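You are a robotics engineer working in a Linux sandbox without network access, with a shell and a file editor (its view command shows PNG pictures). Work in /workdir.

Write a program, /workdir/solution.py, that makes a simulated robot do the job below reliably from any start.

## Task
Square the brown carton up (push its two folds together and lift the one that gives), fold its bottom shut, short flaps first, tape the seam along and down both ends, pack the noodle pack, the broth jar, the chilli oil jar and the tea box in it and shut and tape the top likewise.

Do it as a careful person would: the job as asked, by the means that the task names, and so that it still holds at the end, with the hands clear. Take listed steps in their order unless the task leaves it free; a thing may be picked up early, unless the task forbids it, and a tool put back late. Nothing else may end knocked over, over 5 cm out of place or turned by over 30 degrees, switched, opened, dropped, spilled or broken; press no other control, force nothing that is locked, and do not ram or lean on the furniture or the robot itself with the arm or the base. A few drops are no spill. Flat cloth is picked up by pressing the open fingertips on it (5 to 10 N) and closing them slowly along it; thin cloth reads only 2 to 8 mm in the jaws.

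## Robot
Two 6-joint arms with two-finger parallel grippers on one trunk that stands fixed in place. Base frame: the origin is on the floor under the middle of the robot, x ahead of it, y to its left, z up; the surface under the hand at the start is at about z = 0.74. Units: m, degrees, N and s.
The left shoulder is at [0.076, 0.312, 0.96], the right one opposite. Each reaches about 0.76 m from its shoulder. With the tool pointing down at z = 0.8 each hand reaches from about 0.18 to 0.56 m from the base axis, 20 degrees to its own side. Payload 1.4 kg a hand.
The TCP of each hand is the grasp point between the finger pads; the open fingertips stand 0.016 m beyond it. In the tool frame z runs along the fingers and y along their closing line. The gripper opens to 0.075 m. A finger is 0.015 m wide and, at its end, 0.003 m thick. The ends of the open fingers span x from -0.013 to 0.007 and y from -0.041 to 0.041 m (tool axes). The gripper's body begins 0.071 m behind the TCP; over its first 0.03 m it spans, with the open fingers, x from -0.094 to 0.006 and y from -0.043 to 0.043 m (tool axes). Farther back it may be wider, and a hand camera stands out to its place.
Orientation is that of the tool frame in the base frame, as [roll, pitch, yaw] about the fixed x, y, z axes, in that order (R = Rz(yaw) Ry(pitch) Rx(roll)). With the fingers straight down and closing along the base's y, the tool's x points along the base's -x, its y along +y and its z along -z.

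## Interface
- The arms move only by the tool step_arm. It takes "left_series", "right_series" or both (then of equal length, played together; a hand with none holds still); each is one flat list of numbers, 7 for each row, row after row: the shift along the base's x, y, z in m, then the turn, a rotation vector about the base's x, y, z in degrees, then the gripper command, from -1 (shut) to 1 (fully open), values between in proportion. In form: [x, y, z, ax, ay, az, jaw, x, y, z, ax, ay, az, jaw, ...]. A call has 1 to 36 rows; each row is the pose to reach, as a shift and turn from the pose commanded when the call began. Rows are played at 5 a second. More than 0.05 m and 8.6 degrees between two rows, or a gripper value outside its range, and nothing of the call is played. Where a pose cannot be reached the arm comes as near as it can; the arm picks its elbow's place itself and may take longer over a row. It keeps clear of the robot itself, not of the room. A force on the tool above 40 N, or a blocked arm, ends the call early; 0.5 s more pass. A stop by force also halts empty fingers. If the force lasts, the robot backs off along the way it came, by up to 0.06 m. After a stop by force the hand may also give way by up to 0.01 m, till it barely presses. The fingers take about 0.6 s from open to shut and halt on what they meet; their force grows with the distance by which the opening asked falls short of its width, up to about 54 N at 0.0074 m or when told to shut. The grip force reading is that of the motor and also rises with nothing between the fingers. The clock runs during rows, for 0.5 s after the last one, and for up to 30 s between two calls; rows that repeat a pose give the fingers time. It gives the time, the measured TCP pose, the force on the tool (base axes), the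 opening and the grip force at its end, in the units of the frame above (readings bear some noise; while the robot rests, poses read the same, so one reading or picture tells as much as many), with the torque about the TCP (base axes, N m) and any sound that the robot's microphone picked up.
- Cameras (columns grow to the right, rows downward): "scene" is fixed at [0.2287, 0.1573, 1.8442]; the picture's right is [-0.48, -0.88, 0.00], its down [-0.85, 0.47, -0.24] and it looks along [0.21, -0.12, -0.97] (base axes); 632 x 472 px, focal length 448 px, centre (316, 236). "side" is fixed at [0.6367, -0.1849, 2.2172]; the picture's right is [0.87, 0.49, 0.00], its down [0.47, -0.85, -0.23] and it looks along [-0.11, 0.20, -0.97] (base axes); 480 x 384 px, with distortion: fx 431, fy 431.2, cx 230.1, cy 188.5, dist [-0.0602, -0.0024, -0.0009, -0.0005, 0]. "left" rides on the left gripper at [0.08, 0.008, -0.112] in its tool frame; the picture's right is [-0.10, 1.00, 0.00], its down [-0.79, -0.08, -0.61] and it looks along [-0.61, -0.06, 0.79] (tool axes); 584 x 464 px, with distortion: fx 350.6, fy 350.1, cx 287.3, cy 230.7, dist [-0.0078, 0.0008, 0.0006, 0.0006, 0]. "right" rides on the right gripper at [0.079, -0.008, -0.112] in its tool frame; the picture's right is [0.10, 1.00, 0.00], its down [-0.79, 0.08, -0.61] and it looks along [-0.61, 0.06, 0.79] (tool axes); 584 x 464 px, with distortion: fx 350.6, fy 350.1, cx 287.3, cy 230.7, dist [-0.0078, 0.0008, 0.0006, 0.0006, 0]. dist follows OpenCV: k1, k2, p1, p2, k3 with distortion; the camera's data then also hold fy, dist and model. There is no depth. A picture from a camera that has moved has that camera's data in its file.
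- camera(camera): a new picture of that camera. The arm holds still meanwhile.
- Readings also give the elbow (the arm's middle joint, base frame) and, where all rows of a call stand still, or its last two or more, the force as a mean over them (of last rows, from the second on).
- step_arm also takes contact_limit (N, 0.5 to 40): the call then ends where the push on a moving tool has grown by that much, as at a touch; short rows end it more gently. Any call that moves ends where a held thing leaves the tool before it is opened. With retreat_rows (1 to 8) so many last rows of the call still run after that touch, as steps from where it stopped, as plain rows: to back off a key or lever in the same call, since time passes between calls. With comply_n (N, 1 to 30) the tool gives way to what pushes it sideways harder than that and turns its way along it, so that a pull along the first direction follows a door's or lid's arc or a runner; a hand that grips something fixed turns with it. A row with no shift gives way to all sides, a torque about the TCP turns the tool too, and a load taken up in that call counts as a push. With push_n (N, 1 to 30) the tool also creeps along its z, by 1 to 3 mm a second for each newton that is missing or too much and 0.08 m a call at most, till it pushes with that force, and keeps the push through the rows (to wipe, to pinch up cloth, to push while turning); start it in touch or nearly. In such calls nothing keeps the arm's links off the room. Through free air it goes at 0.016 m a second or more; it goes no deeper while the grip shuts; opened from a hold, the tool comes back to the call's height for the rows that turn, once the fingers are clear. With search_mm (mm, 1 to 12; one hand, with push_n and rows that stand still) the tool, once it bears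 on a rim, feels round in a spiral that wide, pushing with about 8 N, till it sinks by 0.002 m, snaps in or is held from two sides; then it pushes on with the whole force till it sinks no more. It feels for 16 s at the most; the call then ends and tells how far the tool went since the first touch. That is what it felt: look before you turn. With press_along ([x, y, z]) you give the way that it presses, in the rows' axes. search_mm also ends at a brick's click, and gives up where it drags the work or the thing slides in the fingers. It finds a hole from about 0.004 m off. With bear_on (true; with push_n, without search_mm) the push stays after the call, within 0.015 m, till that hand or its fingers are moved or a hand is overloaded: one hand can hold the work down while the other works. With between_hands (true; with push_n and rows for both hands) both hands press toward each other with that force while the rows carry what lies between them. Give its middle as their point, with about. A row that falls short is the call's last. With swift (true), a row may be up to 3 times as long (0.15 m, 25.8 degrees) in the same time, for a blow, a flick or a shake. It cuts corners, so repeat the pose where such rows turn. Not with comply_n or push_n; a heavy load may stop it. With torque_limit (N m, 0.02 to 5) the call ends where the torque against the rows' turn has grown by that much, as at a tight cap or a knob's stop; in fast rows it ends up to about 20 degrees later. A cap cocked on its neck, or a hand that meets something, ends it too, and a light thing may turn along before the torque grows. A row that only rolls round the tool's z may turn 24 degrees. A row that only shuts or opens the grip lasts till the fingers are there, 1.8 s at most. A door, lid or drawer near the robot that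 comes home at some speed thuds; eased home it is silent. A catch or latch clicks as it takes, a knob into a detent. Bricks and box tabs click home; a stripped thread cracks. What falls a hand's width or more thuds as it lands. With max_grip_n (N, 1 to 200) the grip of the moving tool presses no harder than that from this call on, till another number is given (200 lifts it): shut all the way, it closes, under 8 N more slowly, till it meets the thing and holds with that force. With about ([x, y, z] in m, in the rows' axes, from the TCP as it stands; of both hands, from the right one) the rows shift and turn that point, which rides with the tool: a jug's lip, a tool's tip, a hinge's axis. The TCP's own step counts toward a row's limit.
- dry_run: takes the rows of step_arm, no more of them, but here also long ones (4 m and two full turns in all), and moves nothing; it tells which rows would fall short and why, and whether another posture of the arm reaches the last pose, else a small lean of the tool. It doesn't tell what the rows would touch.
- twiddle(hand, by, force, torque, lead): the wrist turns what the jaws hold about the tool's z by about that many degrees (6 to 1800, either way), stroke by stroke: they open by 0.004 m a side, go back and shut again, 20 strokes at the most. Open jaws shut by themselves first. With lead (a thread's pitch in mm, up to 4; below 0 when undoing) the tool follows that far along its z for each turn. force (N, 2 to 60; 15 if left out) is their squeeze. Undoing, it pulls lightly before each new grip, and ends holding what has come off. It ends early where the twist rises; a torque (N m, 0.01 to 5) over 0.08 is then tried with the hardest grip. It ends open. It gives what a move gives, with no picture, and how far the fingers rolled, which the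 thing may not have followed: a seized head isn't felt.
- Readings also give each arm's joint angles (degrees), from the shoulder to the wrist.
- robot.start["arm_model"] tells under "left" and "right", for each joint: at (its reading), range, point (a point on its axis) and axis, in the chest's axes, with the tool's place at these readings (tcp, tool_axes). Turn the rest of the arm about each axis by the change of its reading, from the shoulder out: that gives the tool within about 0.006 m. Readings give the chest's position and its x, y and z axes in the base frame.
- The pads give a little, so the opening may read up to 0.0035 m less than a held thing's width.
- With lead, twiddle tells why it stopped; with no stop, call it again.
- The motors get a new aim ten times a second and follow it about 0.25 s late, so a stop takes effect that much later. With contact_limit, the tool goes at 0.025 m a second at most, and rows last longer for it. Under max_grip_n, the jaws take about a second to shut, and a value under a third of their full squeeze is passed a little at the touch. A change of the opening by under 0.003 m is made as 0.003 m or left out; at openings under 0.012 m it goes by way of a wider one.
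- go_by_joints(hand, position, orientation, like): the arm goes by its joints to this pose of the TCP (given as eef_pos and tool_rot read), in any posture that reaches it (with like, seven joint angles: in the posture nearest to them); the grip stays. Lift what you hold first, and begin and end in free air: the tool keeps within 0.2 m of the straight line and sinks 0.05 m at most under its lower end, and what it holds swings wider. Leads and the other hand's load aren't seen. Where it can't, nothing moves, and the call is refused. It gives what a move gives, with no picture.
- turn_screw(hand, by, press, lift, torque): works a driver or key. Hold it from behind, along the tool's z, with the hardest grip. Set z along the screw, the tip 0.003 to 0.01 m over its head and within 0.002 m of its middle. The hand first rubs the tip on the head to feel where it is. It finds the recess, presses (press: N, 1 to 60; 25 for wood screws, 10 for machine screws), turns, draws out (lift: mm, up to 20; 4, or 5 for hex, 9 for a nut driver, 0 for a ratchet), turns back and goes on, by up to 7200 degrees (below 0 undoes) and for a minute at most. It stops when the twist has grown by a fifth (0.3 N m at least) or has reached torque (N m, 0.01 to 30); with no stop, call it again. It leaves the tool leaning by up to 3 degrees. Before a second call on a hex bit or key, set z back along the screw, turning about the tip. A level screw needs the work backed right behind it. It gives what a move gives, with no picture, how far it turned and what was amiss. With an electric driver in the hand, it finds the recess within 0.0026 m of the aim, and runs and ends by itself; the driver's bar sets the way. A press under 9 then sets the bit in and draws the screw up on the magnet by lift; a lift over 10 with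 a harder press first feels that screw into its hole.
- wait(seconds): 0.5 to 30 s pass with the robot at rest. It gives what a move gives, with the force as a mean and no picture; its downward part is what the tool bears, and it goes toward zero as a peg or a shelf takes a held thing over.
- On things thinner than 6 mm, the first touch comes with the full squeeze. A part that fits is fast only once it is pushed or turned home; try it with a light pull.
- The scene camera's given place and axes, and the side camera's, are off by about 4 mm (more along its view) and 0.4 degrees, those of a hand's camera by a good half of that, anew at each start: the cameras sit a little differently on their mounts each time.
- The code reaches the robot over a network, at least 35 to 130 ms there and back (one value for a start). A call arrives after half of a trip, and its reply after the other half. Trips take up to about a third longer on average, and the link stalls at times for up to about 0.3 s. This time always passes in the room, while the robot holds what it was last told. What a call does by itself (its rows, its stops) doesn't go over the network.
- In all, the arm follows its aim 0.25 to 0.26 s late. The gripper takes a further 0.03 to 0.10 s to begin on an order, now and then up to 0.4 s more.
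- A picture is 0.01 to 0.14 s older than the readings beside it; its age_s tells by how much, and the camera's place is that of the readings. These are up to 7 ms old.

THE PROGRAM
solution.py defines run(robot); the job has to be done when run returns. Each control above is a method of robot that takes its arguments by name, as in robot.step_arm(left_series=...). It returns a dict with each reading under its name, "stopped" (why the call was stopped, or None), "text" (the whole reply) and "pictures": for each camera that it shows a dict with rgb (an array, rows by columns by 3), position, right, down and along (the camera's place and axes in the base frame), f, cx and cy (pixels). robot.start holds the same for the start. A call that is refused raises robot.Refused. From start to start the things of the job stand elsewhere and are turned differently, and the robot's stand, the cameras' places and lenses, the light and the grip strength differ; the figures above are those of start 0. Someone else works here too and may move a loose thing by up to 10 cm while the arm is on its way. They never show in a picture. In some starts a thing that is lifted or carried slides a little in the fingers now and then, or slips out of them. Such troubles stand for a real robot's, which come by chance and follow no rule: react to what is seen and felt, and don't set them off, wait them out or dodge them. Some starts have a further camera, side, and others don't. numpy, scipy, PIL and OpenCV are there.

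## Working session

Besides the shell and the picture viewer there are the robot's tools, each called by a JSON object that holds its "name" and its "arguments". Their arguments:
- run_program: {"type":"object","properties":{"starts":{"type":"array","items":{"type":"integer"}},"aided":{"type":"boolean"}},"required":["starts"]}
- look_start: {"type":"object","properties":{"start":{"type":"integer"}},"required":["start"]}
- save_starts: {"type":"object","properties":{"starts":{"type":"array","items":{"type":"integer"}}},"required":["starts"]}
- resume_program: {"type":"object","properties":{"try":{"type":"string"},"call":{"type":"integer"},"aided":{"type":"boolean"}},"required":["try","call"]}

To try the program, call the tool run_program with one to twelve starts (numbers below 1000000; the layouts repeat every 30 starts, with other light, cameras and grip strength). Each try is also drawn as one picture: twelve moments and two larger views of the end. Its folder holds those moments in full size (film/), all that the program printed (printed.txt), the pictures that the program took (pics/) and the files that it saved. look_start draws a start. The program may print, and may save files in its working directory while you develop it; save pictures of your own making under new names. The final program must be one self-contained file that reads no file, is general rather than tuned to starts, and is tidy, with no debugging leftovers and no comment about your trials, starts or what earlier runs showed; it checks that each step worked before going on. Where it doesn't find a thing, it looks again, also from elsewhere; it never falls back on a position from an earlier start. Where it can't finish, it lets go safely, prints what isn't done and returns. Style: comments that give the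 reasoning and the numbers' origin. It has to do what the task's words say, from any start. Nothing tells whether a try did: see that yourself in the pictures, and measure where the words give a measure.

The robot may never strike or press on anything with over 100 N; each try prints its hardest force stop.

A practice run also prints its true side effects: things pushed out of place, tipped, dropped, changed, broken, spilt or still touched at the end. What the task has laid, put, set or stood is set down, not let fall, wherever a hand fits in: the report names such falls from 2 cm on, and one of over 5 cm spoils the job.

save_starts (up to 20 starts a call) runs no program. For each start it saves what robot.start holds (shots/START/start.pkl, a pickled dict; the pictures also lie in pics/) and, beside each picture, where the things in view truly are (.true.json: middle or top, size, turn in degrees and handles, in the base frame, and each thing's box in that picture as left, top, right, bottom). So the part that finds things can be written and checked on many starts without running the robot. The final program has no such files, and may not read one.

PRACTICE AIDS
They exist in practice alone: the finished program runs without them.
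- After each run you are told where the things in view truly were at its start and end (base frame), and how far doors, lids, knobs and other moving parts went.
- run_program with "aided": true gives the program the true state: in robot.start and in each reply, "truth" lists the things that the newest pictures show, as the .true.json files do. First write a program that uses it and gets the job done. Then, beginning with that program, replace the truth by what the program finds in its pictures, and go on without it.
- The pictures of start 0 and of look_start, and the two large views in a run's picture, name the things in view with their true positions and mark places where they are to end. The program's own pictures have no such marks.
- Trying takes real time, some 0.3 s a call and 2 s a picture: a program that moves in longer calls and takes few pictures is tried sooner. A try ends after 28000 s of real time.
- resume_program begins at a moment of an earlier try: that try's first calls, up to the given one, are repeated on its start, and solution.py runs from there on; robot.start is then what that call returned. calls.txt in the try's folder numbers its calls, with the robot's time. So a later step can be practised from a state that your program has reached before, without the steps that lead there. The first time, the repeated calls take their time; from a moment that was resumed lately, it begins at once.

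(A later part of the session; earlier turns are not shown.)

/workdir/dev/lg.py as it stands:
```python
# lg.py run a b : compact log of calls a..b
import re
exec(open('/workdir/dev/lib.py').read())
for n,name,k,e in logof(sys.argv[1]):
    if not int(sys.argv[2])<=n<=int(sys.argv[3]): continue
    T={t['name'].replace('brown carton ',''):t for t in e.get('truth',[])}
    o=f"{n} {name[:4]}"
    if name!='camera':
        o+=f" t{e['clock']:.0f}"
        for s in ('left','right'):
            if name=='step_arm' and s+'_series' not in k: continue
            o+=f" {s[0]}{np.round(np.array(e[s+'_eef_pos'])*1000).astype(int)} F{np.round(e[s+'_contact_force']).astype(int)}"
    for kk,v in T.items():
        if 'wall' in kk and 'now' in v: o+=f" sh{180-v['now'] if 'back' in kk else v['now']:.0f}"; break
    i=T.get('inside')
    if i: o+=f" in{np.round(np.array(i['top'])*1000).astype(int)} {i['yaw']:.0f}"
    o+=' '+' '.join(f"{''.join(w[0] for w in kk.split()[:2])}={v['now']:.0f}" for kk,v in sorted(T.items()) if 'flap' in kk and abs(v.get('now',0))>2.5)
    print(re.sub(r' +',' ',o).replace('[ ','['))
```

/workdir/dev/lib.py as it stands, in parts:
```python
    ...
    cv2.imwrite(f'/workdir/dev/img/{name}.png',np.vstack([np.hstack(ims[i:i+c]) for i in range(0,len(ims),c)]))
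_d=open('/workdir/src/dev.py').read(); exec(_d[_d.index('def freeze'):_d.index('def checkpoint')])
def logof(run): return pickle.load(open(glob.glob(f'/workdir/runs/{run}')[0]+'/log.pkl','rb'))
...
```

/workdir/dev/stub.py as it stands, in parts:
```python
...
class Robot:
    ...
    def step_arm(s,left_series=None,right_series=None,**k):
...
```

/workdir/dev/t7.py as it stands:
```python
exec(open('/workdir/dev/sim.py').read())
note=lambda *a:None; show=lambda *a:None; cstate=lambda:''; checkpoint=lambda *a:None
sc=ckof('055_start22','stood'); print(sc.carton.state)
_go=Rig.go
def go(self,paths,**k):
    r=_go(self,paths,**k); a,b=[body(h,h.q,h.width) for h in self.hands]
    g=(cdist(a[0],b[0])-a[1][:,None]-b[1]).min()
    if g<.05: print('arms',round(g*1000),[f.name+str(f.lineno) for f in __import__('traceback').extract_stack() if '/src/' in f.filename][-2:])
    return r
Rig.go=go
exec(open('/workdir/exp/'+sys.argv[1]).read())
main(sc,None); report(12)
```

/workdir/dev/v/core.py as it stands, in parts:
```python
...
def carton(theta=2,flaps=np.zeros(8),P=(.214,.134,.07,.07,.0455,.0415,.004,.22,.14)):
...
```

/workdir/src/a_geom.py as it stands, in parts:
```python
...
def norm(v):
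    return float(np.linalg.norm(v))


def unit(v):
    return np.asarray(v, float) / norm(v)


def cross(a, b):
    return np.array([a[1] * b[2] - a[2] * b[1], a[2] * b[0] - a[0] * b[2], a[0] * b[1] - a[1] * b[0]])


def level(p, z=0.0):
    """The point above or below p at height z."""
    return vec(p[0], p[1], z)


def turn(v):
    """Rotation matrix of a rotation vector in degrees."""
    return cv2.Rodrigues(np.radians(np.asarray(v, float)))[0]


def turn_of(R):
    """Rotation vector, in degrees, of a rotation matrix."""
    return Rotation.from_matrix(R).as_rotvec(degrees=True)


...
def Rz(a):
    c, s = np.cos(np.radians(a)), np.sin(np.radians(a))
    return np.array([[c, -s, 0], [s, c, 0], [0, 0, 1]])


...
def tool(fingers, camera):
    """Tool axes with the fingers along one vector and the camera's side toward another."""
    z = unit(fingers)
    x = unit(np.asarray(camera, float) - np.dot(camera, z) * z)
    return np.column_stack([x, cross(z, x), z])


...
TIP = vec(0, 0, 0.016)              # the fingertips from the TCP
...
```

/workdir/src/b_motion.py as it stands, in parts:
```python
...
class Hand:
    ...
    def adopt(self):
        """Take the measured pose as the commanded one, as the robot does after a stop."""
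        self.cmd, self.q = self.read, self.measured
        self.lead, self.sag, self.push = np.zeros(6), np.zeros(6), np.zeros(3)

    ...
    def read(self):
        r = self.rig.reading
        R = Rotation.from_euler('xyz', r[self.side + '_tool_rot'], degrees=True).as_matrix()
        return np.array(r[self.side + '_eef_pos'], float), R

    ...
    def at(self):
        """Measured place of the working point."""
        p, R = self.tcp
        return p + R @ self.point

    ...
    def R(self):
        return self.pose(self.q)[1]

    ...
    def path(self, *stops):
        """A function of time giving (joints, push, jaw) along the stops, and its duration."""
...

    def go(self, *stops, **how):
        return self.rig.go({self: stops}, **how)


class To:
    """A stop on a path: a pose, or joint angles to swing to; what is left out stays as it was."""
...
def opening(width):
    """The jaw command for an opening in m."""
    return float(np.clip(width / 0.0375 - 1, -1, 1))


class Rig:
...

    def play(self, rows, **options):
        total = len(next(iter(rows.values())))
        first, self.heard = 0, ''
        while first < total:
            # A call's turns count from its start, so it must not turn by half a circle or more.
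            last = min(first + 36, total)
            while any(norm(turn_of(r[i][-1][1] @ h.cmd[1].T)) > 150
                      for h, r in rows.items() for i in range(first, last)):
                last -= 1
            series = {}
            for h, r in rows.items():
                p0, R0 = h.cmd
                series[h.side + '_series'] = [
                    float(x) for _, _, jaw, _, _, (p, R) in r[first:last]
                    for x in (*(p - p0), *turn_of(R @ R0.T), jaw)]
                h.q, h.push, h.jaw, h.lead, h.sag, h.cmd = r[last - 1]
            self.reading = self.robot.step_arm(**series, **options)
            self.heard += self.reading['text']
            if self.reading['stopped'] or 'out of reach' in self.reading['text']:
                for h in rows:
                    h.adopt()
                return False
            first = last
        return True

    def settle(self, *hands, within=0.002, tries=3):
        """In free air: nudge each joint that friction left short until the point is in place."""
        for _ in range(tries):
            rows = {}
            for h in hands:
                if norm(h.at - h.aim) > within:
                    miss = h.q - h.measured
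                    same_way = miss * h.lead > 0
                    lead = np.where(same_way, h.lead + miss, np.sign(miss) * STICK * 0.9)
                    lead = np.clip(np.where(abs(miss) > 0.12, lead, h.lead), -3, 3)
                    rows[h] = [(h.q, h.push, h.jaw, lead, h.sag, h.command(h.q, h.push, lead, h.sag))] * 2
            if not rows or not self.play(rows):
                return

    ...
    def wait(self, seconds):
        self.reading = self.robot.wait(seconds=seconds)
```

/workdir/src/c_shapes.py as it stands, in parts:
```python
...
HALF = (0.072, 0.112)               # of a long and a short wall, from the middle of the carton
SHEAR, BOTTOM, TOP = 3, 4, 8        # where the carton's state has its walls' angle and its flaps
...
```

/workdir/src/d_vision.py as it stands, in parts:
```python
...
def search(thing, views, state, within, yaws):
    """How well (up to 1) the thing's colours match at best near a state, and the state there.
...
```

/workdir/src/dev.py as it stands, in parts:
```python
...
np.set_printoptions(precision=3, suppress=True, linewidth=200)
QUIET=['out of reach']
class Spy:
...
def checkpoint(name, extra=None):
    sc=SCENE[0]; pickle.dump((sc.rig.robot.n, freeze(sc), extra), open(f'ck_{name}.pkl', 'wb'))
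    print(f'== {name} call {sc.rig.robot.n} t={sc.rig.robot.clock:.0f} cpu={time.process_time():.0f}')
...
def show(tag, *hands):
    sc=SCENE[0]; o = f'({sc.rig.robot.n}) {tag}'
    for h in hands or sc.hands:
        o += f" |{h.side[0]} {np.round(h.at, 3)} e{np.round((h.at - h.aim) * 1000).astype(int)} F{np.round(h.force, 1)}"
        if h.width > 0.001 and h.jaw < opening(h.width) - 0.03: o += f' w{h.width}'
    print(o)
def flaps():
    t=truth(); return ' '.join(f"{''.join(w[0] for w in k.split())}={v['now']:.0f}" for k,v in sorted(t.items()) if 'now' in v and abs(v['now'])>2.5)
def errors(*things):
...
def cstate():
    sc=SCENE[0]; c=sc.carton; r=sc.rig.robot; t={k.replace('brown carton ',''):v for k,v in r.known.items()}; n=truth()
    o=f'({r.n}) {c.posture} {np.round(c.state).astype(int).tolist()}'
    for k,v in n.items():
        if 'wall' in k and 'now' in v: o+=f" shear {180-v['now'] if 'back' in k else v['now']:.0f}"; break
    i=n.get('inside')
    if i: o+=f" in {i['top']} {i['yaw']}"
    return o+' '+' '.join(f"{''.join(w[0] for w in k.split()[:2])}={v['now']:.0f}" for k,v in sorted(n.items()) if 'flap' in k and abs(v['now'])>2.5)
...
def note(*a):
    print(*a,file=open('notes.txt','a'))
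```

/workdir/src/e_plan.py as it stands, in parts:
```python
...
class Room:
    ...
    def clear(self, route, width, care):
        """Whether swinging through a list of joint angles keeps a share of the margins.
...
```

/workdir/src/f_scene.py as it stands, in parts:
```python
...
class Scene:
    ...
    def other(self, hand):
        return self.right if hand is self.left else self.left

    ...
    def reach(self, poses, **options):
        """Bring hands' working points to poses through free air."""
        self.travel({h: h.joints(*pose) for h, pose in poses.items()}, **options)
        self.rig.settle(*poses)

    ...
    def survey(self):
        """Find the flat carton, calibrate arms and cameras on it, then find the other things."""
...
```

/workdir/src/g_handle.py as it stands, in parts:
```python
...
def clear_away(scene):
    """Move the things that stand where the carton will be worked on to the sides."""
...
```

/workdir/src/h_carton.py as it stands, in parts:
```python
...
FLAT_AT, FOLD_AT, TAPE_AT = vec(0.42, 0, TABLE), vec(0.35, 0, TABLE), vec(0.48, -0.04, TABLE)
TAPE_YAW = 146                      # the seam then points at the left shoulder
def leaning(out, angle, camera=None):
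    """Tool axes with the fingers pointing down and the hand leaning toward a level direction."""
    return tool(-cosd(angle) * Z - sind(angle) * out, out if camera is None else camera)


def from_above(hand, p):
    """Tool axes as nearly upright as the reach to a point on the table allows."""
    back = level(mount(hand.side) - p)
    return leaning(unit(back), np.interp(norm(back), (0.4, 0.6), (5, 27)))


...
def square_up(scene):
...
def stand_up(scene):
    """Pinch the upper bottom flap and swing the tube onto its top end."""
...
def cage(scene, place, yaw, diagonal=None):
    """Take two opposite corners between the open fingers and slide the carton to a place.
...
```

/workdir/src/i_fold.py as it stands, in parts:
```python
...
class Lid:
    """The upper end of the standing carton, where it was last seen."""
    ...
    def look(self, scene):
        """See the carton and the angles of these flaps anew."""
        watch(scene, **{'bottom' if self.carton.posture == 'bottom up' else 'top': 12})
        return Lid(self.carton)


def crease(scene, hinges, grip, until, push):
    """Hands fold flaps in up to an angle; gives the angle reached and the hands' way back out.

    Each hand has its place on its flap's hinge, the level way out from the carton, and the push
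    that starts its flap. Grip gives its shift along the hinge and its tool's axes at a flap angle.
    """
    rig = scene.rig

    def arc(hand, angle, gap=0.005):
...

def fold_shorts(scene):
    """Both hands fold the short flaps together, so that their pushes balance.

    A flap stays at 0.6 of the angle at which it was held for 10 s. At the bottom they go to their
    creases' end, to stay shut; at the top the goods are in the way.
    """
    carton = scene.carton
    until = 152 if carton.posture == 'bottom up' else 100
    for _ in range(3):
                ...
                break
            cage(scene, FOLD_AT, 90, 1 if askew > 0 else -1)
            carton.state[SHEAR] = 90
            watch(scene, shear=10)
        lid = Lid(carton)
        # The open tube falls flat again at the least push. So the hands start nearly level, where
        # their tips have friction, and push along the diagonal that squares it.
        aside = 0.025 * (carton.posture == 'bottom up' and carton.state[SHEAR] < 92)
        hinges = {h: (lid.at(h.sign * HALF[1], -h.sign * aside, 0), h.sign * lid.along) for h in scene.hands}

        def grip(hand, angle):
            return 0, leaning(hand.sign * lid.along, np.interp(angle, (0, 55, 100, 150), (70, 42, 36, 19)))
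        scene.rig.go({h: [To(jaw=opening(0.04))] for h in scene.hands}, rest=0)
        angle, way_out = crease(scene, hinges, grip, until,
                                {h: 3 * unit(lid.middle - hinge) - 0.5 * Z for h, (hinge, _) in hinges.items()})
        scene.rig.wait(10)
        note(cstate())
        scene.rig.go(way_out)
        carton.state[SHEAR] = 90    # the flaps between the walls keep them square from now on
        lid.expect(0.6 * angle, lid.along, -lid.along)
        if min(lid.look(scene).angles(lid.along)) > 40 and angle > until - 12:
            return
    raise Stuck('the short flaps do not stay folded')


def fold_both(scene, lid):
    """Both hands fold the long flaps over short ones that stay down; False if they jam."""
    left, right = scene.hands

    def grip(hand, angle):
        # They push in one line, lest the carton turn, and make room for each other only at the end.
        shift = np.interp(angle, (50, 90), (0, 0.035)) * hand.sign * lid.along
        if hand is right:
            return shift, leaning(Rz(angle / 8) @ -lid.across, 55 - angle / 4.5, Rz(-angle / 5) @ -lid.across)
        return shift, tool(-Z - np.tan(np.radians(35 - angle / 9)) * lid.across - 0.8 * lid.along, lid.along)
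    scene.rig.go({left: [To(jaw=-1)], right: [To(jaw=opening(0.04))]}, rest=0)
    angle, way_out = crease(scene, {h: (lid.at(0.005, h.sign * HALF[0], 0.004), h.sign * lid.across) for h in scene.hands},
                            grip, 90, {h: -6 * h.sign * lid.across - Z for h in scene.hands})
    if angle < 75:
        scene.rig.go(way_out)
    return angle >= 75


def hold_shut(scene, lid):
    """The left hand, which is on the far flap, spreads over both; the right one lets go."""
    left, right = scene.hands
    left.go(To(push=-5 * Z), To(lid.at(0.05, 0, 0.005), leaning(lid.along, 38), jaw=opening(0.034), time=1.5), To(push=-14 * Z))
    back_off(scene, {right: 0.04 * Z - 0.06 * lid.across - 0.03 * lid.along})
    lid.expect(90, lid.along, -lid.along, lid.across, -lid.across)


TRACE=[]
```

```bash
cd /workdir && grep -l "leant" runs/*/log.pkl | tr '\n' ' '; python3 - <<'E'
def sub(f,a,b,n=1):
    s=open(f).read(); assert s.count(a)>=1,(f,a); open(f,'w').write(s.replace(a,b))
f='src/b_motion.py'
s=open(f).read()
a=s.index('    def play('); b=s.index('    def settle(')
s=s[:a]+'''    def play(self, rows, **options):
        self.heard = ''
        while all(rows.values()):
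            # A call's turns count from its start, so it must not turn by half a circle or more.
            count = min(36, *map(len, rows.values()))
            while any(norm(turn_of(row[-1][1] @ h.cmd[1].T)) > 150 for h, r in rows.items() for row in r[:count]):
                count -= 1
            series = {}
            for h, r in rows.items():
                p0, R0 = h.cmd
                series[h.side + '_series'] = [float(x) for _, _, jaw, _, _, (p, R) in r[:count]
                                              for x in (*(p - p0), *turn_of(R @ R0.T), jaw)]
                h.q, h.push, h.jaw, h.lead, h.sag, h.cmd = r[count - 1]
            self.reading = self.robot.step_arm(**series, **options)
            self.heard += self.reading['text']
            stop = self.reading['stopped'] or ''
            false_alarm = any(f'({h.side} hand): the held thing left' in stop and not h.held for h in rows)
            if false_alarm:
                # The robot takes card that was between open fingers for a load: go on from there.
                count = min(count, int(re.search(r'row (\\d+)', stop)[1])) - 1
                rows = {h: r[:count] + h.bridge(r[count]) + r[count:] for h, r in rows.items()}
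            elif stop or 'out of reach' in self.reading['text']:
                for h in rows:
                    h.adopt() if stop else self.retake(h)
                return False
            rows = {h: r[count:] for h, r in rows.items()}
        return True

    def retake(self, hand):
        """After a row fell short the commanded pose is not known, so the measured one is ordered."""
        hand.adopt()
        with contextlib.suppress(self.robot.Refused):
            self.reading = self.robot.go_by_joints(
                hand=hand.side, position=list(self.reading[hand.side + '_eef_pos']),
                orientation=list(self.reading[hand.side + '_tool_rot']), like=list(self.reading[hand.side + '_joint angles']))

'''+s[b:]
s=s.replace('''    def go(self, *stops, **how):''','''    def bridge(self, row):
        """Rows that lead from where a stop has left the arm to a row of its path."""
        self.cmd = p, R = self.read
        shift, twist = row[-1][0] - p, turn_of(row[-1][1] @ R.T)
        return [(*row[:-1], (p + k * shift, turn(k * twist) @ R)) for k in np.linspace(0, 1, 7)[1:-1]]

    def go(self, *stops, **how):''')
open(f,'w').write(s)
sub('src/h_carton.py',"return leaning(unit(back), np.interp(norm(back), (0.4, 0.6), (5, 27)))","return leaning(unit(back), np.interp(norm(back), (0.4, 0.6), (5, 27)), -X)")
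sub('src/dev.py',"QUIET=['out of reach']","QUIET=['out of reach','leant']")
f='src/i_fold.py'
s=open(f).read()
a=s.index('def crease'); b=s.index('def fold_shorts')
s=s[:a]+'''class Flap:
    """The way of a fingertip that folds a flap.

    It is given by a place on the hinge, the level way out from the carton, and a function of the
    flap's angle that gives the tool's axes. Toward the end, the tip may slide along the hinge.
    """

    def __init__(self, hinge, out, axes, slide=0):
        self.hinge, self.out, self.axes, self.slide = hinge, out, axes, slide

    def turned(self, angle):
        return turn(angle * cross(self.out, Z))

    def pose(self, angle, gap=0.005, radius=0.056):
        """The tip runs on the outer face, 14 mm from the flap's edge."""
        return (self.hinge + self.slide * np.interp(angle, (45, 90), (0, 1))
                + self.turned(angle) @ (radius * Z + gap * self.out), self.axes(angle))

    def place(self, p):
        """How far in from the hinge and above it a point is."""
        return (self.hinge - p) @ self.out, p[2] - self.hinge[2]

    def way_out(self, angle):
        """The tip follows the flap as it springs back, and leaves."""
        back = np.linspace(angle - 12, 0.4 * angle, 4)
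        return [To(*self.pose(a), push=0 * Z, speed=0.05) for a in back] + [
            To(self.pose(back[-1])[0] + 0.03 * Z + 0.07 * self.out)]


def crease(scene, flaps, until, push):
    """Hands that are at their flaps fold them up to an angle; gives the angle reached.

    Push has the force with which each hand starts. A hand that has no flap holds against the other.
    """
    rig, now = scene.rig, 0
    rig.go({h: [To(*flap.pose(0, 0.012), speed=0.06)] for h, flap in flaps.items()}, rest=0)
    for _ in range(int(until / 14) + 4):
        goal = min(now + 14, until)
        if not rig.go({h: [To(*flaps[h].pose(goal) if h in flaps else (), push=push[h], speed=0.04)] for h in push}):
            break
        inward, up = np.mean([flap.place(h.at) for h, flap in flaps.items()], 0)
        radius = np.hypot(inward, up)
        now = np.degrees(np.arctan2(inward, up) + np.arctan(0.005 / radius))
        TRACE.append(f'{now:.0f}:'+'/'.join(f'{norm(h.force):.0f}' for h in push))
        # Each step starts from the force that the last one took, so the soft arms do not lag.
        for h in push:
            force = flaps[h].turned(10) @ h.force if h in flaps else level(h.force)
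            push[h] = force * min(1, 12 / norm(force))
        if now > until - 6 or radius < 0.035:
            # A little more force takes them to their ends, however the carton has slid.
            rig.go({h: [To(*flap.pose(until), push=h.force - 3 * flap.turned(until) @ flap.out, time=0.8)]
                    for h, flap in flaps.items()})
            break
    note(*TRACE); TRACE.clear()
    return now


'''+s[b:]
a=s.index('        hinges = {h: (lid.at(h.sign * HALF[1]'); b=s.index('        carton.state[SHEAR] = 90    # the flaps')
s=s[:a]+'''        flaps = {h: Flap(lid.at(h.sign * HALF[1], -h.sign * aside, 0), h.sign * lid.along,
                         lambda a, h=h: leaning(h.sign * lid.along, np.interp(a, (0, 55, 100, 150), (70, 42, 36, 19))))
                 for h in scene.hands}
        scene.left.point = scene.right.point = TIP
        scene.reach({h: flap.pose(0, 0.035) for h, flap in flaps.items()}, jaw=opening(0.04))
        angle = crease(scene, flaps, until, {h: 3 * unit(lid.middle - flap.hinge) - 0.5 * Z for h, flap in flaps.items()})
        scene.rig.wait(10)
        note(cstate())
        scene.rig.go({h: flap.way_out(angle) for h, flap in flaps.items()})
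'''+s[b:]
a=s.index('def fold_both'); b=s.index('def hold_shut')
s=s[:a]+'''def near_flap(lid):
    """The right hand's way on the near long flap: in line with the left hand, then aside from it."""
    return Flap(lid.at(0.02, -HALF[0], 0.004), -lid.across,
                lambda a: leaning(Rz(a / 8) @ -lid.across, 58 - a / 4, Rz(-a / 5) @ -lid.across), -0.055 * lid.along)


def push_far(scene, lid):
    """The left hand folds the far flap while the right one backs the carton at the near one's root."""
    left, right = scene.hands
    far, near = Flap(lid.at(0.02, HALF[0], 0.004), lid.across, lambda a: leaning(lid.along, 38)), near_flap(lid)
    left.point = right.point = TIP
    scene.reach({left: far.pose(0, 0.04), right: near.pose(0, 0.035, 0.028)}, jaw=-1)
    right.go(To(*near.pose(0, 0.003, 0.028), speed=0.05), rest=0)
    return crease(scene, {left: far}, 90, {left: -3 * lid.across, right: 3 * lid.across}) > 75


def push_near(scene, lid):
    """The left hand clamps the carton by its far flap, and the right one folds the near flap."""
    left, right = scene.hands
    near = near_flap(lid)
    left.go(To(lid.at(0.045, 0.026, 0.006), leaning(lid.along, 38), push=-20 * Z, time=1))
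    right.go(To(right.at, push=0 * Z, time=0.4), To(*near.pose(0, 0.02), speed=0.08), rest=0)
    return crease(scene, {right: near}, 90, {right: 3 * lid.across}) > 75


'''+s[b:]
open(f,'w').write(s)
E
head -20 src/a_geom.py; cat > exp/s5.py <<'E'
def main(sc, extra):
    if not sc.known:
        sc.survey(); clear_away(sc); checkpoint('clear'); note(errors())
    if sc.carton.state[SHEAR]<20: square_up(sc); checkpoint('square')
    if sc.carton.posture=='lying': stand_up(sc); checkpoint('stood')
    if sc.carton.state[5]<50: fold_shorts(sc); cage(sc,TAPE_AT,TAPE_YAW+2); Lid(sc.carton).look(sc); checkpoint('shorts')
    lid=Lid(sc.carton)
    if push_far(sc,lid):
        show('far'); print(cstate())
        if push_near(sc,lid):
            show('near'); print(cstate()); hold_shut(sc,lid); show('hold'); print(cstate()); checkpoint('hold')
E
```

```text
runs/043_start0/log.pkl runs/051_start28/log.pkl runs/052_start5/log.pkl runs/053_start22/log.pkl runs/061_start5/log.pkl import itertools

import cv2
import numpy as np
from scipy.optimize import least_squares
from scipy.spatial import ConvexHull
from scipy.spatial.distance import cdist
from scipy.spatial.transform import Rotation

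# ---------------------------------------------------------------- geometry

X, Y, Z = np.eye(3)
SIDE = {'left': 1.0, 'right': -1.0}


def vec(*a):
    return np.array(a, float)


def norm(v):
```

```bash
cd /workdir && sed -i '1s/.*/import contextlib\nimport itertools\nimport re/' src/a_geom.py && OMP_NUM_THREADS=1 python3 dev/t7.py s5.py 2>&1 | tail -14; cat > exp/x1.py <<'E'
_main=main
def main(sc, extra):
    t=sc.rig.robot.clock; show('before'); sc.rig.retake(sc.left); print(sc.rig.reading['text'][-200:].replace('\n',' '), sc.rig.reading['clock']); show('after')
    _main(sc,extra)
E
./mk s5.py,x1.py 062 shorts
```

```text
arms 31 ['fold_shorts116', 'crease72']
arms 31 ['fold_shorts116', 'crease84']

arms 33 ['push_near149', 'crease72']
arms 17 ['push_near149', 'crease72']
arms 20 ['push_near149', 'crease72']
arms 23 ['push_near149', 'crease72']
arms 41 ['push_near149', 'crease72']
arms 46 ['push_near149', 'crease72']
arms 46 ['push_near149', 'crease84']

arms 33 ['hold_shut155', 'go177']

t 93 {('travel', 61, 'l'): 8, ('travel', 61, 'r'): 9, ('cage', 188, 'l'): 10, ('cage', 188, 'r'): 12, ('back_off', 21, 'r'): 9}
resume 062_start0 153
resume 062_start1 251
resume 062_start5 170
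```

```bash
cd /workdir && sed -i 's/np.interp(angle, (45, 90), (0, 1))/np.interp(angle, (25, 80), (0, 1))/' src/i_fold.py && OMP_NUM_THREADS=1 python3 dev/t7.py s5.py 2>&1 | tail -9 | tr '\n' ' ' ; ./mk s5.py,x1.py 062 shorts >/dev/null
```

```text
arms 30 ['push_near149', 'crease72'] arms 37 ['push_near149', 'crease72'] arms 47 ['push_near149', 'crease72'] arms 46 ['push_near149', 'crease72'] arms 46 ['push_near149', 'crease84']  arms 33 ['hold_shut155', 'go177']  t 93 {('travel', 61, 'l'): 8, ('travel', 61, 'r'): 9, ('cage', 188, 'l'): 10, ('cage', 188, 'r'): 12, ('back_off', 21, 'r'): 9} 
```

{"name": "resume_program", "arguments": {"try": "runs/062_start0", "call": 153, "aided": true}}

```text
start 0: the program ran to its end; ended at 370 s after 16 calls; force stops 0; side effects: kit carton back bottom is still touched; kit carton front bottom is still touched; picture: runs/063_start0/film.png
truly, at the start (base frame, m): brown carton middle [0.494, 0.032, 0.742], turned -79.0 degrees; noodle pack middle [0.526, 0.315, 0.761], turned 98.0 degrees; brown carton inside top [0.455, 0.024, 0.813], turned -79.0 degrees; broth jar middle [0.611, -0.252, 0.773], turned -84.0 degrees; chilli oil jar middle [0.682, -0.185, 0.769], turned -12.0 degrees; tea box middle [0.739, 0.296, 0.77], turned -172.0 degrees; red tape gun middle [0.588, -0.437, 0.769], turned -8.0 degrees; brown carton right bottom flap middle [0.453, -0.16, 0.744], turned to -0.0 degrees (shut 90.0, open 0.0); brown carton back bottom flap middle [0.441, -0.121, 0.751], turned to 0.0 degrees (shut 90.0, open 0.0)
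truly, at the end (base frame, m): brown carton middle [0.435, -0.115, 0.856], turned -37.0 degrees; noodle pack middle [0.298, 0.428, 0.761], turned -90.0 degrees; brown carton inside top [0.479, -0.058, 0.896], turned -37.0 degrees; broth jar middle [0.611, -0.252, 0.773], turned -84.0 degrees; chilli oil jar middle [0.294, -0.461, 0.769], turned -142.0 degrees; tea box middle [0.739, 0.296, 0.77], turned -172.0 degrees; brown carton back bottom flap middle [0.519, -0.016, 0.935], turned to 23.3 degrees (shut 90.0, open 0.0); brown carton front bottom flap middle [0.437, -0.113, 0.938], turned to 3.6 degrees (shut 90.0, open 0.0); brown carton left bottom flap middle [0.419, -0.015, 0.893], turned to 98.6 degrees (shut 90.0, open 0.0); brown carton back wall middle [0.527, -0.004, 0.856], turned to 92.8 degrees (shut 90.0, open 0.0); brown carton right bottom flap middle [0.543, -0.105, 0.893], turned to 99.0 degrees (shut 90.0, open 0.0); brown carton left wall middle [0.392, 0.008, 0.856], turned to 87.2 degrees (shut 90.0, open 0.0); brown carton front top flap middle [0.436, -0.114, 0.775], turned to 0.7 degrees (shut 90.0, open 0.0); brown carton right wall middle [0.571, -0.127, 0.856], turned to 87.2 degrees (shut 90.0, open 0.0); brown carton back top flap middle [0.527, -0.005, 0.775], turned to 1.2 degrees (shut 90.0, open 0.0); brown carton left top flap middle [0.392, 0.008, 0.779], turned to 0.3 degrees (shut 90.0, open 0.0)
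truly, parts that move: brown carton right bottom flap turns from 90 (shut) to 0 (open) degrees: -0 at the start, -0.1 to 163.7 on the way, 99 at the end; brown carton back bottom flap turns from 90 (shut) to 0 (open) degrees: 0 at the start, -15.8 to 23.3 on the way, 23.3 at the end; brown carton left bottom flap turns from 90 (shut) to 0 (open) degrees: 0 at the start, 0 to 162.6 on the way, 98.6 at the end; brown carton front bottom flap turns from 90 (shut) to 0 (open) degrees: 0 at the start, -3 to 5.1 on the way, 3.6 at the end; brown carton left wall turns from 90 (shut) to 0 (open) degrees: 2 at the start, 2 to 135 on the way, 87.2 at the end; brown carton left top flap turns from 90 (shut) to 0 (open) degrees: 0 at the start, 0 to 0.3 on the way, 0.3 at the end; brown carton front top flap turns from 90 (shut) to 0 (open) degrees: 0 at the start, 0 to 4.8 on the way, 0.7 at the end; brown carton back wall turns from 90 (shut) to 0 (open) degrees: 178 at the start, 45 to 178 on the way, 92.8 at the end
(153) before |l [0.429 0.091 0.893] e[0 0 0] F[0.1 0.2 0.1] |r [ 0.524 -0.173  0.898] e[0 0 0] F[-0. -0. -0.]
_joint angles: [2.0, 38.6, 0.0, 77.0, 52.1, 42.8, -78.3] right_elbow: [0.244, -0.2939, 1.1659] chest position: [-0.0001, 0.0001, 0.9601] chest axes: [[1.0, 0.0, 0.0], [0.0, 1.0, 0.0], [0.0, 0.0, 1.0]] 345.9
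(154) after |l [0.428 0.09  0.893] e[0 0 0] F[-0.2  0.2  0.1] |r [ 0.524 -0.173  0.898] e[0 0 0] F[-0. -0. -0.]
```

```bash
cd /workdir && python3 dev/lg.py 063_start0 155 175 | cut -c1-150; tail -3 runs/063_start0/notes.txt | cut -c1-170
```

```text
155 step t354 l[528 63 972] F[-8 5 -3] r[396 -121 937] F[-1 -2 2] sh87 in[481 -39 896] -37 lb=99 rb=99
156 step t355 l[530 60 974] F[4 -1 -1] r[396 -120 941] F[0 -1 -3] sh87 in[481 -39 896] -37 lb=99 rb=99
157 step t356 r[396 -119 942] F[-4 -2 0] sh87 in[481 -39 896] -37 lb=99 rb=99
158 step t358 r[415 -91 941] F[-5 -4 0] sh87 in[482 -36 896] -38 lb=99 rb=99
159 step t359 l[513 41 970] F[9 -3 2] sh87 in[482 -36 896] -38 lb=99 rb=99
160 step t360 l[502 24 971] F[12 0 2] r[417 -90 942] F[-5 -6 0] sh87 in[484 -38 897] -37 bb=12 fb=5 lb=99 rb=99
161 step t362 l[492 19 973] F[11 0 3] r[416 -95 938] F[-6 -4 1] sh87 in[481 -39 899] -35 bb=14 fb=5 lb=99 rb=99
162 step t363 l[485 15 967] F[10 1 5] r[413 -102 931] F[-4 -5 0] sh87 in[476 -44 896] -32 bb=14 fb=5 ft=3 lb=99 rb=99
163 step t364 l[484 10 965] F[10 3 7] r[410 -104 927] F[-3 -3 2] sh87 in[475 -48 896] -32 bb=16 fb=5 ft=4 lb=99 rb=99
164 step t365 l[486 0 964] F[8 5 8] r[403 -107 921] F[-3 -3 4] sh87 in[475 -55 896] -35 bb=19 fb=4 ft=3 lb=99 rb=99
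165 step t366 l[487 -2 961] F[5 6 9] r[403 -107 920] F[-6 -5 1] sh87 in[475 -56 896] -35 bb=20 fb=4 ft=3 lb=99 rb=99
166 step t367 l[491 -6 960] F[3 7 8] r[403 -107 921] F[-6 -5 1] sh87 in[478 -59 896] -37 bb=22 fb=4 lb=99 rb=99
167 step t368 l[491 -6 960] F[3 7 8] r[403 -106 921] F[-4 -6 1] sh87 in[478 -59 896] -37 bb=22 fb=4 lb=99 rb=99
168 step t369 l[492 -6 959] F[3 8 8] r[404 -106 922] F[-5 -6 2] sh87 in[478 -58 896] -37 bb=23 fb=4 lb=99 rb=99
169 step t370 l[492 -5 958] F[4 6 9] r[405 -106 922] F[-7 -6 1] sh87 in[479 -58 896] -37 bb=23 fb=4 lb=99 rb=99
10:5/1 19:5/3 29:6/4 35:9/4 41:11/3 43:13/2 44:13/1 44:12/2 45:12/2 45:12/3
```

View /workdir/runs/063_start0/film.png

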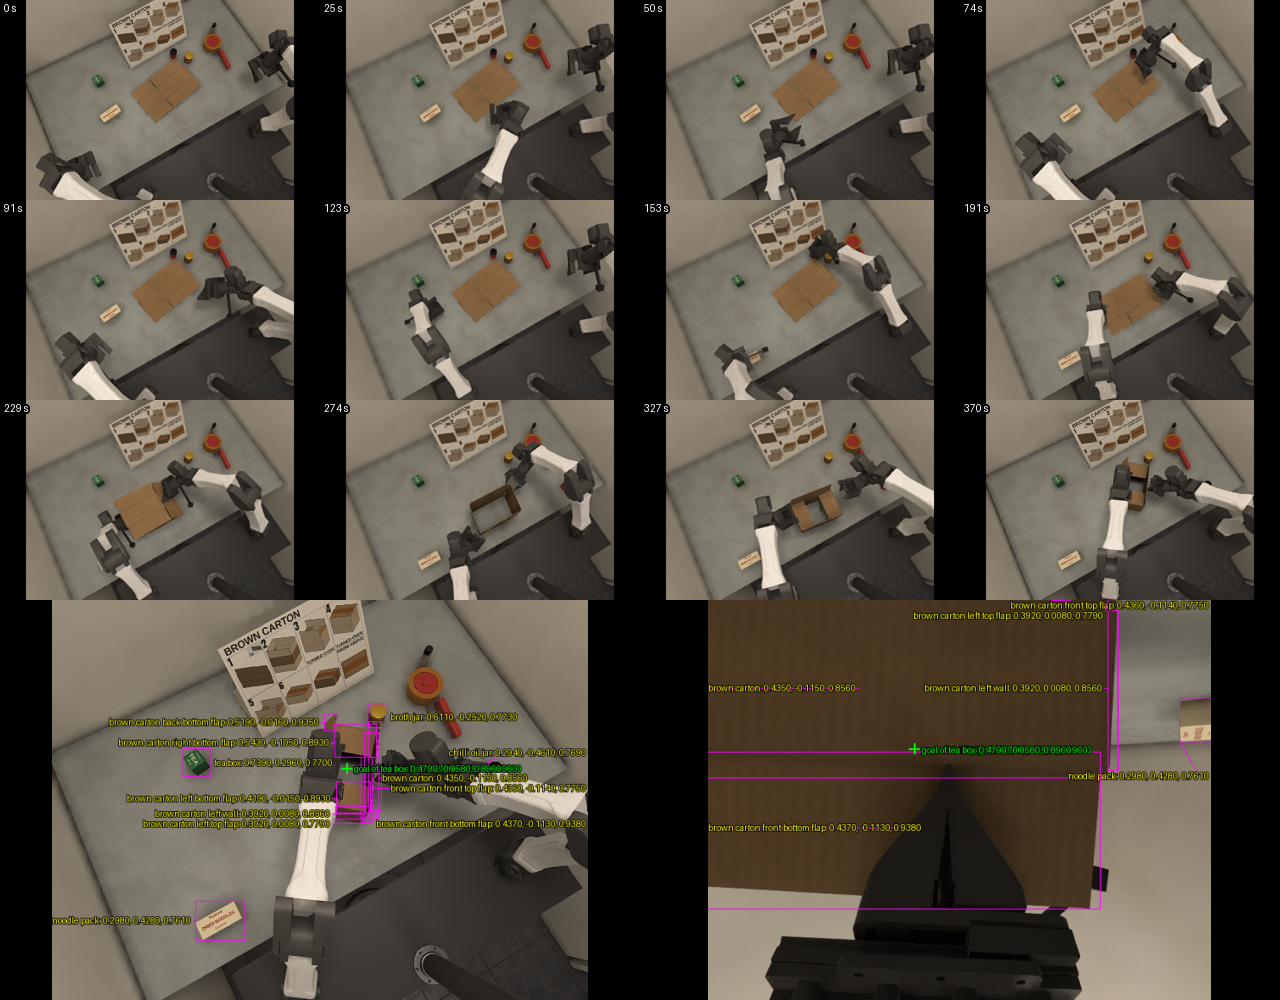

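```bash
cd /workdir && python3 - <<'E'
def sub(f,a,b,n=1):
    s=open(f).read(); assert s.count(a)>=1,(f,a); open(f,'w').write(s.replace(a,b))
f='src/i_fold.py'
sub(f,"force = flaps[h].turned(10) @ h.force if h in flaps else level(h.force)","force = flaps[h].turned(10) @ h.force if h in flaps else h.force")
sub(f,"""    far, near = Flap(lid.at(0.02, HALF[0], 0.004), lid.across, lambda a: leaning(lid.along, 38)), near_flap(lid)
""","""    near = near_flap(lid)
    far = Flap(lid.at(0.02, HALF[0], 0.004), lid.across,
               lambda a: tool(-Z - (0.6 - a / 150) * lid.across - 0.8 * lid.along, lid.along))
""")
sub(f,"{left: -3 * lid.across, right: 3 * lid.across}","{left: -4 * lid.across, right: 4 * lid.across}")
sub(f,"TRACE.append(f'{now:.0f}:'+'/'.join(f'{norm(h.force):.0f}' for h in push))","TRACE.append(f'{now:.0f}:'+'/'.join(f'{norm(h.force):.0f}' for h in push)); note(*[np.round(x,1) for h in push for x in (h.force,1000*(h.at-h.aim))],cstate()[-50:])")
E
./mk s5.py 062 shorts >/dev/null
```

```text
(no output)
```

{"name": "resume_program", "arguments": {"try": "runs/062_start0", "call": 153, "aided": true}}

```text
start 0: the program ran to its end; ended at 389 s after 26 calls; force stops 0; side effects: kit carton back bottom is still touched; picture: runs/064_start0/film.png
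truly, at the start (base frame, m): brown carton middle [0.494, 0.032, 0.742], turned -79.0 degrees; noodle pack middle [0.526, 0.315, 0.761], turned 98.0 degrees; brown carton inside top [0.455, 0.024, 0.813], turned -79.0 degrees; broth jar middle [0.611, -0.252, 0.773], turned -84.0 degrees; chilli oil jar middle [0.682, -0.185, 0.769], turned -12.0 degrees; tea box middle [0.739, 0.296, 0.77], turned -172.0 degrees; red tape gun middle [0.588, -0.437, 0.769], turned -8.0 degrees; brown carton right bottom flap middle [0.453, -0.16, 0.744], turned to -0.0 degrees (shut 90.0, open 0.0); brown carton back bottom flap middle [0.441, -0.121, 0.751], turned to 0.0 degrees (shut 90.0, open 0.0)
truly, at the end (base frame, m): brown carton middle [0.47, -0.065, 0.856], turned -14.0 degrees; noodle pack middle [0.298, 0.428, 0.761], turned -90.0 degrees; brown carton inside top [0.488, 0.005, 0.896], turned -14.0 degrees; broth jar middle [0.611, -0.252, 0.773], turned -84.0 degrees; chilli oil jar middle [0.294, -0.461, 0.769], turned -142.0 degrees; tea box middle [0.739, 0.296, 0.77], turned -172.0 degrees; brown carton left bottom flap middle [0.416, 0.022, 0.893], turned to 98.5 degrees (shut 90.0, open 0.0); brown carton back bottom flap middle [0.503, 0.038, 0.902], turned to 90.6 degrees (shut 90.0, open 0.0); brown carton front bottom flap middle [0.471, -0.064, 0.938], turned to 1.3 degrees (shut 90.0, open 0.0); brown carton left wall middle [0.383, 0.032, 0.856], turned to 87.5 degrees (shut 90.0, open 0.0); brown carton back wall middle [0.511, 0.073, 0.856], turned to 92.5 degrees (shut 90.0, open 0.0); brown carton right bottom flap middle [0.566, -0.013, 0.893], turned to 99.0 degrees (shut 90.0, open 0.0); brown carton left top flap middle [0.383, 0.032,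 0.779], turned to 0.3 degrees (shut 90.0, open 0.0); brown carton right wall middle [0.599, -0.023, 0.856], turned to 87.5 degrees (shut 90.0, open 0.0); brown carton back top flap middle [0.511, 0.07, 0.775], turned to 4.7 degrees (shut 90.0, open 0.0); brown carton front top flap middle [0.471, -0.063, 0.775], turned to 3.1 degrees (shut 90.0, open 0.0)
truly, parts that move: brown carton right bottom flap turns from 90 (shut) to 0 (open) degrees: -0 at the start, -0 to 99.1 on the way, 99 at the end; brown carton back bottom flap turns from 90 (shut) to 0 (open) degrees: 0 at the start, -1.7 to 90.6 on the way, 90.6 at the end; brown carton left wall turns from 90 (shut) to 0 (open) degrees: 87.3 at the start, 87.2 to 90.3 on the way, 87.5 at the end; brown carton left bottom flap turns from 90 (shut) to 0 (open) degrees: 98.6 at the start, 98.5 to 98.6 on the way, 98.5 at the end; brown carton right wall turns from 90 (shut) to 0 (open) degrees: 87.3 at the start, 87.2 to 90.3 on the way, 87.5 at the end; brown carton front bottom flap turns from 90 (shut) to 0 (open) degrees: -0.2 at the start, -0.2 to 8.3 on the way, 1.3 at the end; brown carton back wall turns from 90 (shut) to 0 (open) degrees: 92.7 at the start, 89.8 to 92.8 on the way, 92.5 at the end; brown carton left top flap turns from 90 (shut) to 0 (open) degrees: 0.3 at the start, 0.3 to 0.3 on the way, 0.3 at the end
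(167) far |l [ 0.468 -0.019  0.906] e[-6 -6  0] F[-1.3  0.4 -8.2] |r [ 0.416 -0.084  0.929] e[-4  1  0] F[-5.5 -3.1  6.3]
(167) bottom up [481, -38, -38, 90, 1, 95, 0, 95, 0, 0, 0, 0] shear 87 in [0.482, -0.044, 0.896] -40.0 bb=91 bt=7 fb=6 lb=98 rb=99
(177) near |l [0.481 0.032 0.903] e[20 22  0] F[ -0.1  -5.3 -15. ] |r [ 0.505 -0.074  0.903] e[ 7 -2 -3] F[-0.8  3.3 -1.5]
(177) bottom up [481, -38, -38, 90, 1, 95, 0, 95, 0, 0, 0, 0] shear 87 in [0.502, 0.012, 0.894] -27.0 bb=91 bt=17 fb=5 lb=98 rb=99
(179) hold |l [0.458 0.014 0.904] e[17 21  2] F[ -0.7  -3.2 -11.8] |r [ 0.49  -0.139  0.938] e[ 0  0 -3] F[0.1 0.  0.9]
(179) bottom up [481, -38, -38, 90, 90, 90, 90, 90, 0, 0, 0, 0] shear 88 in [0.488, 0.005, 0.896] -14.0 bb=91 bt=5 ft=3 lb=98 rb=99
== hold call 179 t=389 cpu=1
```

```bash
cd /workdir && cat runs/064_start0/notes.txt | tr -s ' ' | cut -c1-170
```

```text
[-4.5 -3.6 1.4] [ 3. 6.3 -6.1] [-0.9 0.6 2. ] [ 3.1 1. -0. ] [0.483, -0.037, 0.897] -38.0 bb=7 fb=6 lb=99 rb=99
[-2.8 -7.2 0.4] [-1.4 9.2 -5.3] [-4.5 -1.7 4. ] [ 0.7 -0.4 -2.6] 0.479, -0.038, 0.896] -35.0 bb=11 fb=8 lb=99 rb=99
[-4.9 -6.5 0. ] [10.1 -2.1 2.5] [-6.1 -2.8 5.8] [-10.1 -4.4 -12.5] 0.482, -0.052, 0.899] -40.0 bb=13 fb=8 lb=99 rb=99
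[-6.1 -7. -1.9] [10.4 -1. 7.9] [-7.1 -3.4 7.5] [-14.3 -6. -15.8] n [0.48, -0.055, 0.9] -40.0 bb=15 fb=7 lb=99 rb=99
[-3.7 -8.9 -3.9] [ 0.6 -0.8 0.9] [-6.8 -3.5 8. ] [-14.9 -4.6 -13.2] , -0.055, 0.897] -40.0 bb=32 fb=6 ft=6 lb=99 rb=99
[-3.4 -5.8 -4.3] [ -4.7 -12.6 0.3] [-5.5 -2.8 7.4] [-14.5 -3.9 -10.9] [0.48, -0.054, 0.896] -40.0 bb=61 fb=6 lb=98 rb=99
[-2.7 -3.2 -4.3] [ -7.4 -11.8 -2.2] [-5.1 -2.7 6.8] [-8.2 -1.2 -4.8] , -0.047, 0.896] -40.0 bb=85 bt=4 fb=6 lb=98 rb=99
[-3.1 -0.1 -4.7] [-6. -9.3 2.1] [-5.3 -2.9 6.3] [-5.1 0.1 -1.5] , -0.045, 0.896] -40.0 bb=91 bt=6 fb=6 lb=98 rb=99
8:6/2 17:8/6 26:8/9 31:9/11 44:10/11 64:8/10 82:6/9 88:6/9
[1. 1.3 0.8] [3.3 2.4 1.8] -0.022, 0.896] -40.0 bb=91 bt=10 fb=6 lb=98 rb=99
[2.4 1.9 0.4] [-0.7 0.5 -0.8] -0.013, 0.895] -40.0 bb=91 bt=15 fb=8 lb=98 rb=99
[1.2 2.8 0.7] [ 3.8 -4.1 -2. ] -0.004, 0.895] -37.0 bb=91 bt=17 fb=8 lb=98 rb=99
[ 4.4 4.8 -0.6] [-3. -1.1 -2.1] , 0.003, 0.894] -34.0 bb=91 bt=18 fb=8 lb=98 rb=99
[ 3.1 4.3 -0.9] [12.6 -0.5 1.5] , 0.012, 0.894] -27.0 bb=91 bt=17 fb=6 lb=98 rb=99
[ 1.6 4.1 -0.3] [ 7.8 -2.4 -3.6] , 0.012, 0.894] -27.0 bb=91 bt=17 fb=5 lb=98 rb=99
17:2 32:3 47:3 61:7 75:5 93:4
```

```bash
cd /workdir && python3 dev/lg.py 064_start0 157 179 | cut -c1-150;  python3 dev/lg.py 031_start0 118 133 2>&1| cut -c1-150; sed -n 1,200p old/r10.py | cut -c1-220
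```

```text
157 step t356 r[415 -94 938] F[-6 -4 0] sh87 in[482 -37 896] -38 lb=99 rb=99
158 step t357 l[516 46 969] F[12 -1 2] sh87 in[482 -37 896] -38 lb=99 rb=99
159 step t358 l[505 34 968] F[13 2 1] r[419 -92 943] F[-8 -4 0] sh87 in[483 -37 897] -38 bb=7 fb=6 lb=99 rb=99
160 step t360 l[496 30 967] F[12 4 2] r[417 -94 941] F[-3 -4 0] sh87 in[479 -38 896] -35 bb=11 fb=8 lb=99 rb=99
161 step t361 l[501 12 972] F[14 2 2] r[407 -97 931] F[-2 -4 2] sh87 in[482 -52 899] -40 bb=13 fb=8 lb=99 rb=99
162 step t362 l[496 6 973] F[14 4 4] r[403 -99 928] F[0 -4 0] sh87 in[480 -55 900] -40 bb=15 fb=7 lb=99 rb=99
163 step t363 l[484 3 963] F[11 5 4] r[402 -97 930] F[1 -3 0] sh90 in[480 -55 897] -40 bb=32 fb=6 ft=6 lb=99 rb=99
164 step t364 l[473 -17 953] F[10 2 4] r[403 -97 932] F[-1 -3 -1] sh89 in[480 -54 896] -40 bb=61 fb=6 lb=98 rb=99
165 step t366 l[464 -25 933] F[8 0 5] r[409 -94 938] F[-2 -4 -2] sh87 in[479 -47 896] -40 bb=85 bt=4 fb=6 lb=98 rb=99
166 step t367 l[463 -26 926] F[4 0 10] r[412 -93 942] F[-3 -3 -2] sh87 in[481 -45 896] -40 bb=91 bt=6 fb=6 lb=98 rb=99
167 step t368 l[463 -23 924] F[-1 1 10] sh87 in[482 -44 896] -40 bb=91 bt=7 fb=6 lb=98 rb=99
168 step t370 l[457 -1 922] F[3 -5 14] sh87 in[475 -27 896] -40 bb=91 bt=6 lb=98 rb=99
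169 step t372 r[409 -105 977] F[3 2 0] sh87 in[475 -27 896] -40 bb=91 bt=6 lb=98 rb=99
170 step t372 r[410 -101 966] F[-4 -4 -2] sh87 in[475 -27 896] -40 bb=91 bt=6 lb=98 rb=99
171 step t374 r[427 -82 973] F[-7 -6 -3] sh87 in[478 -22 896] -40 bb=91 bt=10 fb=6 lb=98 rb=99
172 step t376 r[439 -74 965] F[-9 -4 -2] sh87 in[484 -13 895] -40 bb=91 bt=15 fb=8 lb=98 rb=99
173 step t377 r[463 -78 956] F[-10 -5 -2] sh87 in[491 -4 895] -37 bb=91 bt=17 fb=8 lb=98 rb=99
174 step t378 r[474 -76 945] F[-10 -6 -1] sh87 in[496 3 894] -34 bb=91 bt=18 fb=8 lb=98 rb=99
175 step t380 r[505 -79 937] F[-12 -7 -2] sh87 in[502 12 894] -27 bb=91 bt=17 fb=6 lb=98 rb=99
176 step t381 r[507 -80 918] F[-12 -8 -2] sh87 in[502 12 894] -27 bb=91 bt=17 fb=5 lb=98 rb=99
177 step t383 r[506 -80 918] F[-10 -6 0] sh87 in[502 12 894] -27 bb=91 bt=17 fb=5 lb=98 rb=99
178 step t387 l[453 10 921] F[7 1 11] sh87 in[489 8 896] -14 bb=91 bt=7 fb=4 lb=98 rb=99
179 step t389 r[490 -146 952] F[6 1 0] sh88 in[488 5 896] -14 bb=91 bt=5 ft=3 lb=98 rb=99
118 step t258 l[426 92 970] F[9 0 1] r[330 -63 962] F[-4 -4 -2] sh87 in[385 16 896] -37 bb=-3 lb=95 rb=95
119 step t260 l[433 92 968] F[-7 1 -2] r[332 -62 967] F[3 2 0] sh87 in[385 16 896] -37 bb=-3 lb=95 rb=95
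120 step t261 l[420 76 967] F[11 4 1] r[344 -44 967] F[-7 -8 -1] sh87 in[383 16 896] -37 bb=10 fb=13 lb=95 rb=95
121 step t262 l[416 70 967] F[10 7 4] r[349 -33 965] F[-7 -9 0] sh87 in[383 14 896] -37 bb=15 fb=26 lb=95 rb=95
122 step t264 l[407 56 960] F[9 6 5] r[356 -26 958] F[-8 -9 0] sh87 in[383 12 896] -36 bb=35 fb=39 lb=95 rb=95
123 step t265 l[400 46 949] F[7 5 6] r[361 -18 951] F[-9 -9 2] sh87 in[383 12 896] -36 bb=58 fb=52 lb=95 rb=95
124 step t266 l[396 42 938] F[7 5 7] r[367 -11 939] F[-8 -8 4] sh87 in[383 13 896] -36 bb=74 fb=71 lb=95 rb=95
125 step t267 l[394 36 926] F[5 3 7] r[374 -5 928] F[-8 -7 4] sh87 in[384 13 896] -36 bb=90 fb=86 lb=94 rb=94
126 step t268 l[394 36 925] F[3 6 12] r[375 -4 924] F[-7 -7 6] sh87 in[383 13 896] -36 bb=90 fb=90 lb=94 rb=94
127 step t270 l[393 36 924] F[5 6 16] r[376 -6 923] F[-6 -4 9] sh87 in[383 13 896] -36 bb=90 fb=90 lb=94 rb=94
128 step t270 l[393 37 923] F[2 5 15] r[375 -6 922] F[-5 -3 11] sh87 in[383 13 896] -36 bb=90 fb=90 lb=94 rb=94
129 step t272 l[392 37 922] F[0 5 17] r[374 -7 922] F[-5 -3 12] sh87 in[383 13 896] -36 bb=90 fb=90 lb=94 rb=94
130 wait t280 l[392 37 922] F[1 4 18] r[374 -7 922] F[-5 -2 13] sh87 in[383 12 896] -36 bb=90 fb=90 lb=94 rb=94
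131 came sh87 in[383 12 896] -36 bb=90 fb=90 lb=94 rb=94
132 step t284 l[463 132 990] F[-9 -1 -4] r[302 -101 995] F[2 4 2] sh87 in[382 12 896] -36 bb=53 fb=53 lb=94 rb=92
133 came sh87 in[382 12 896] -36 bb=53 fb=53 lb=94 rb=92
def lean(out,lam,cam=None,extra=0*Z):
    return tool(-Z-np.tan(np.radians(lam))*out-extra,out if cam is None else cam)
def fold(rig,C,n,half,ori,until,F,hold):
    L,R=H=rig.left,rig.right; sg=lambda h:SIDE[h.side]
    arc=lambda h,th,r=.056:C+sg(h)*n*(half-r*sind(th)+.005*cosd(th))+Z*(r*cosd(th)+.005*sind(th))
    nrm=lambda h,th:-sg(h)*n*cosd(th)-Z*sind(th)
    now=0; push={h:F*nrm(h,10) for h in H}
    for i in range(16):
        th=min(now+14,until)
        rig.go({h:[To(arc(h,th),ori(h,th),push=push[h],speed=.04)] for h in H},rest=.2)
        a,b=half-(L.at-R.at)@n/2,(L.at[2]+R.at[2])/2-C[2]; r=np.hypot(a,b)
        last,now=now,np.degrees(np.arctan2(a,b)+np.arctan(.005/r))
        if half<.1: show(rig,f'th{th:.0f} now{now:.0f} r{r:.3f} {ang(rig)}')
        for h in H:
            f=turn(10*np.cross(nrm(h,0),-Z))@h.force; push[h]=f*min(1,14/norm(f))
        if now>until-5 or r<.035: break
    rig.robot.wait(seconds=hold); print(ang(rig)); rig.picture('scene'); checkpoint(rig,'held')
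    rig.go({h:[To(arc(h,t),ori(h,t),push=0*Z,speed=.05) for t in np.linspace(th-15,th*.4,4)]+[To(arc(h,th*.4)+.03*Z+sg(h)*n*.09)] for h in H},rest=.6); st(rig,'rel','scene')
def ang(rig):
    t=truth(rig,None); return ' '.join(f"{''.join(w[0] for w in k.split())}={v['now']:.0f}" for k,v in sorted(t.items()) if 'now' in v and ('bottom' in k))
def main(rig, extra):
    L,R=rig.left,rig.right; H=(L,R); C,d,n=extra; T_(rig,'scene'); sg=lambda h:SIDE[h.side]
    ori=lambda h,th:lean(n,35-th/9,d,.8*d) if h is L else lean(-n,55-th/4)
    rig.go({h:[To(C+sg(h)*n*.11+.056*Z,ori(h,0)),To(C+sg(h)*n*.082+.056*Z)] for h in H}); rig.settle(*H)
    fold(rig,C,n,.072,ori,92,6,8)
    checkpoint(rig,'long',(C,d,n))
```

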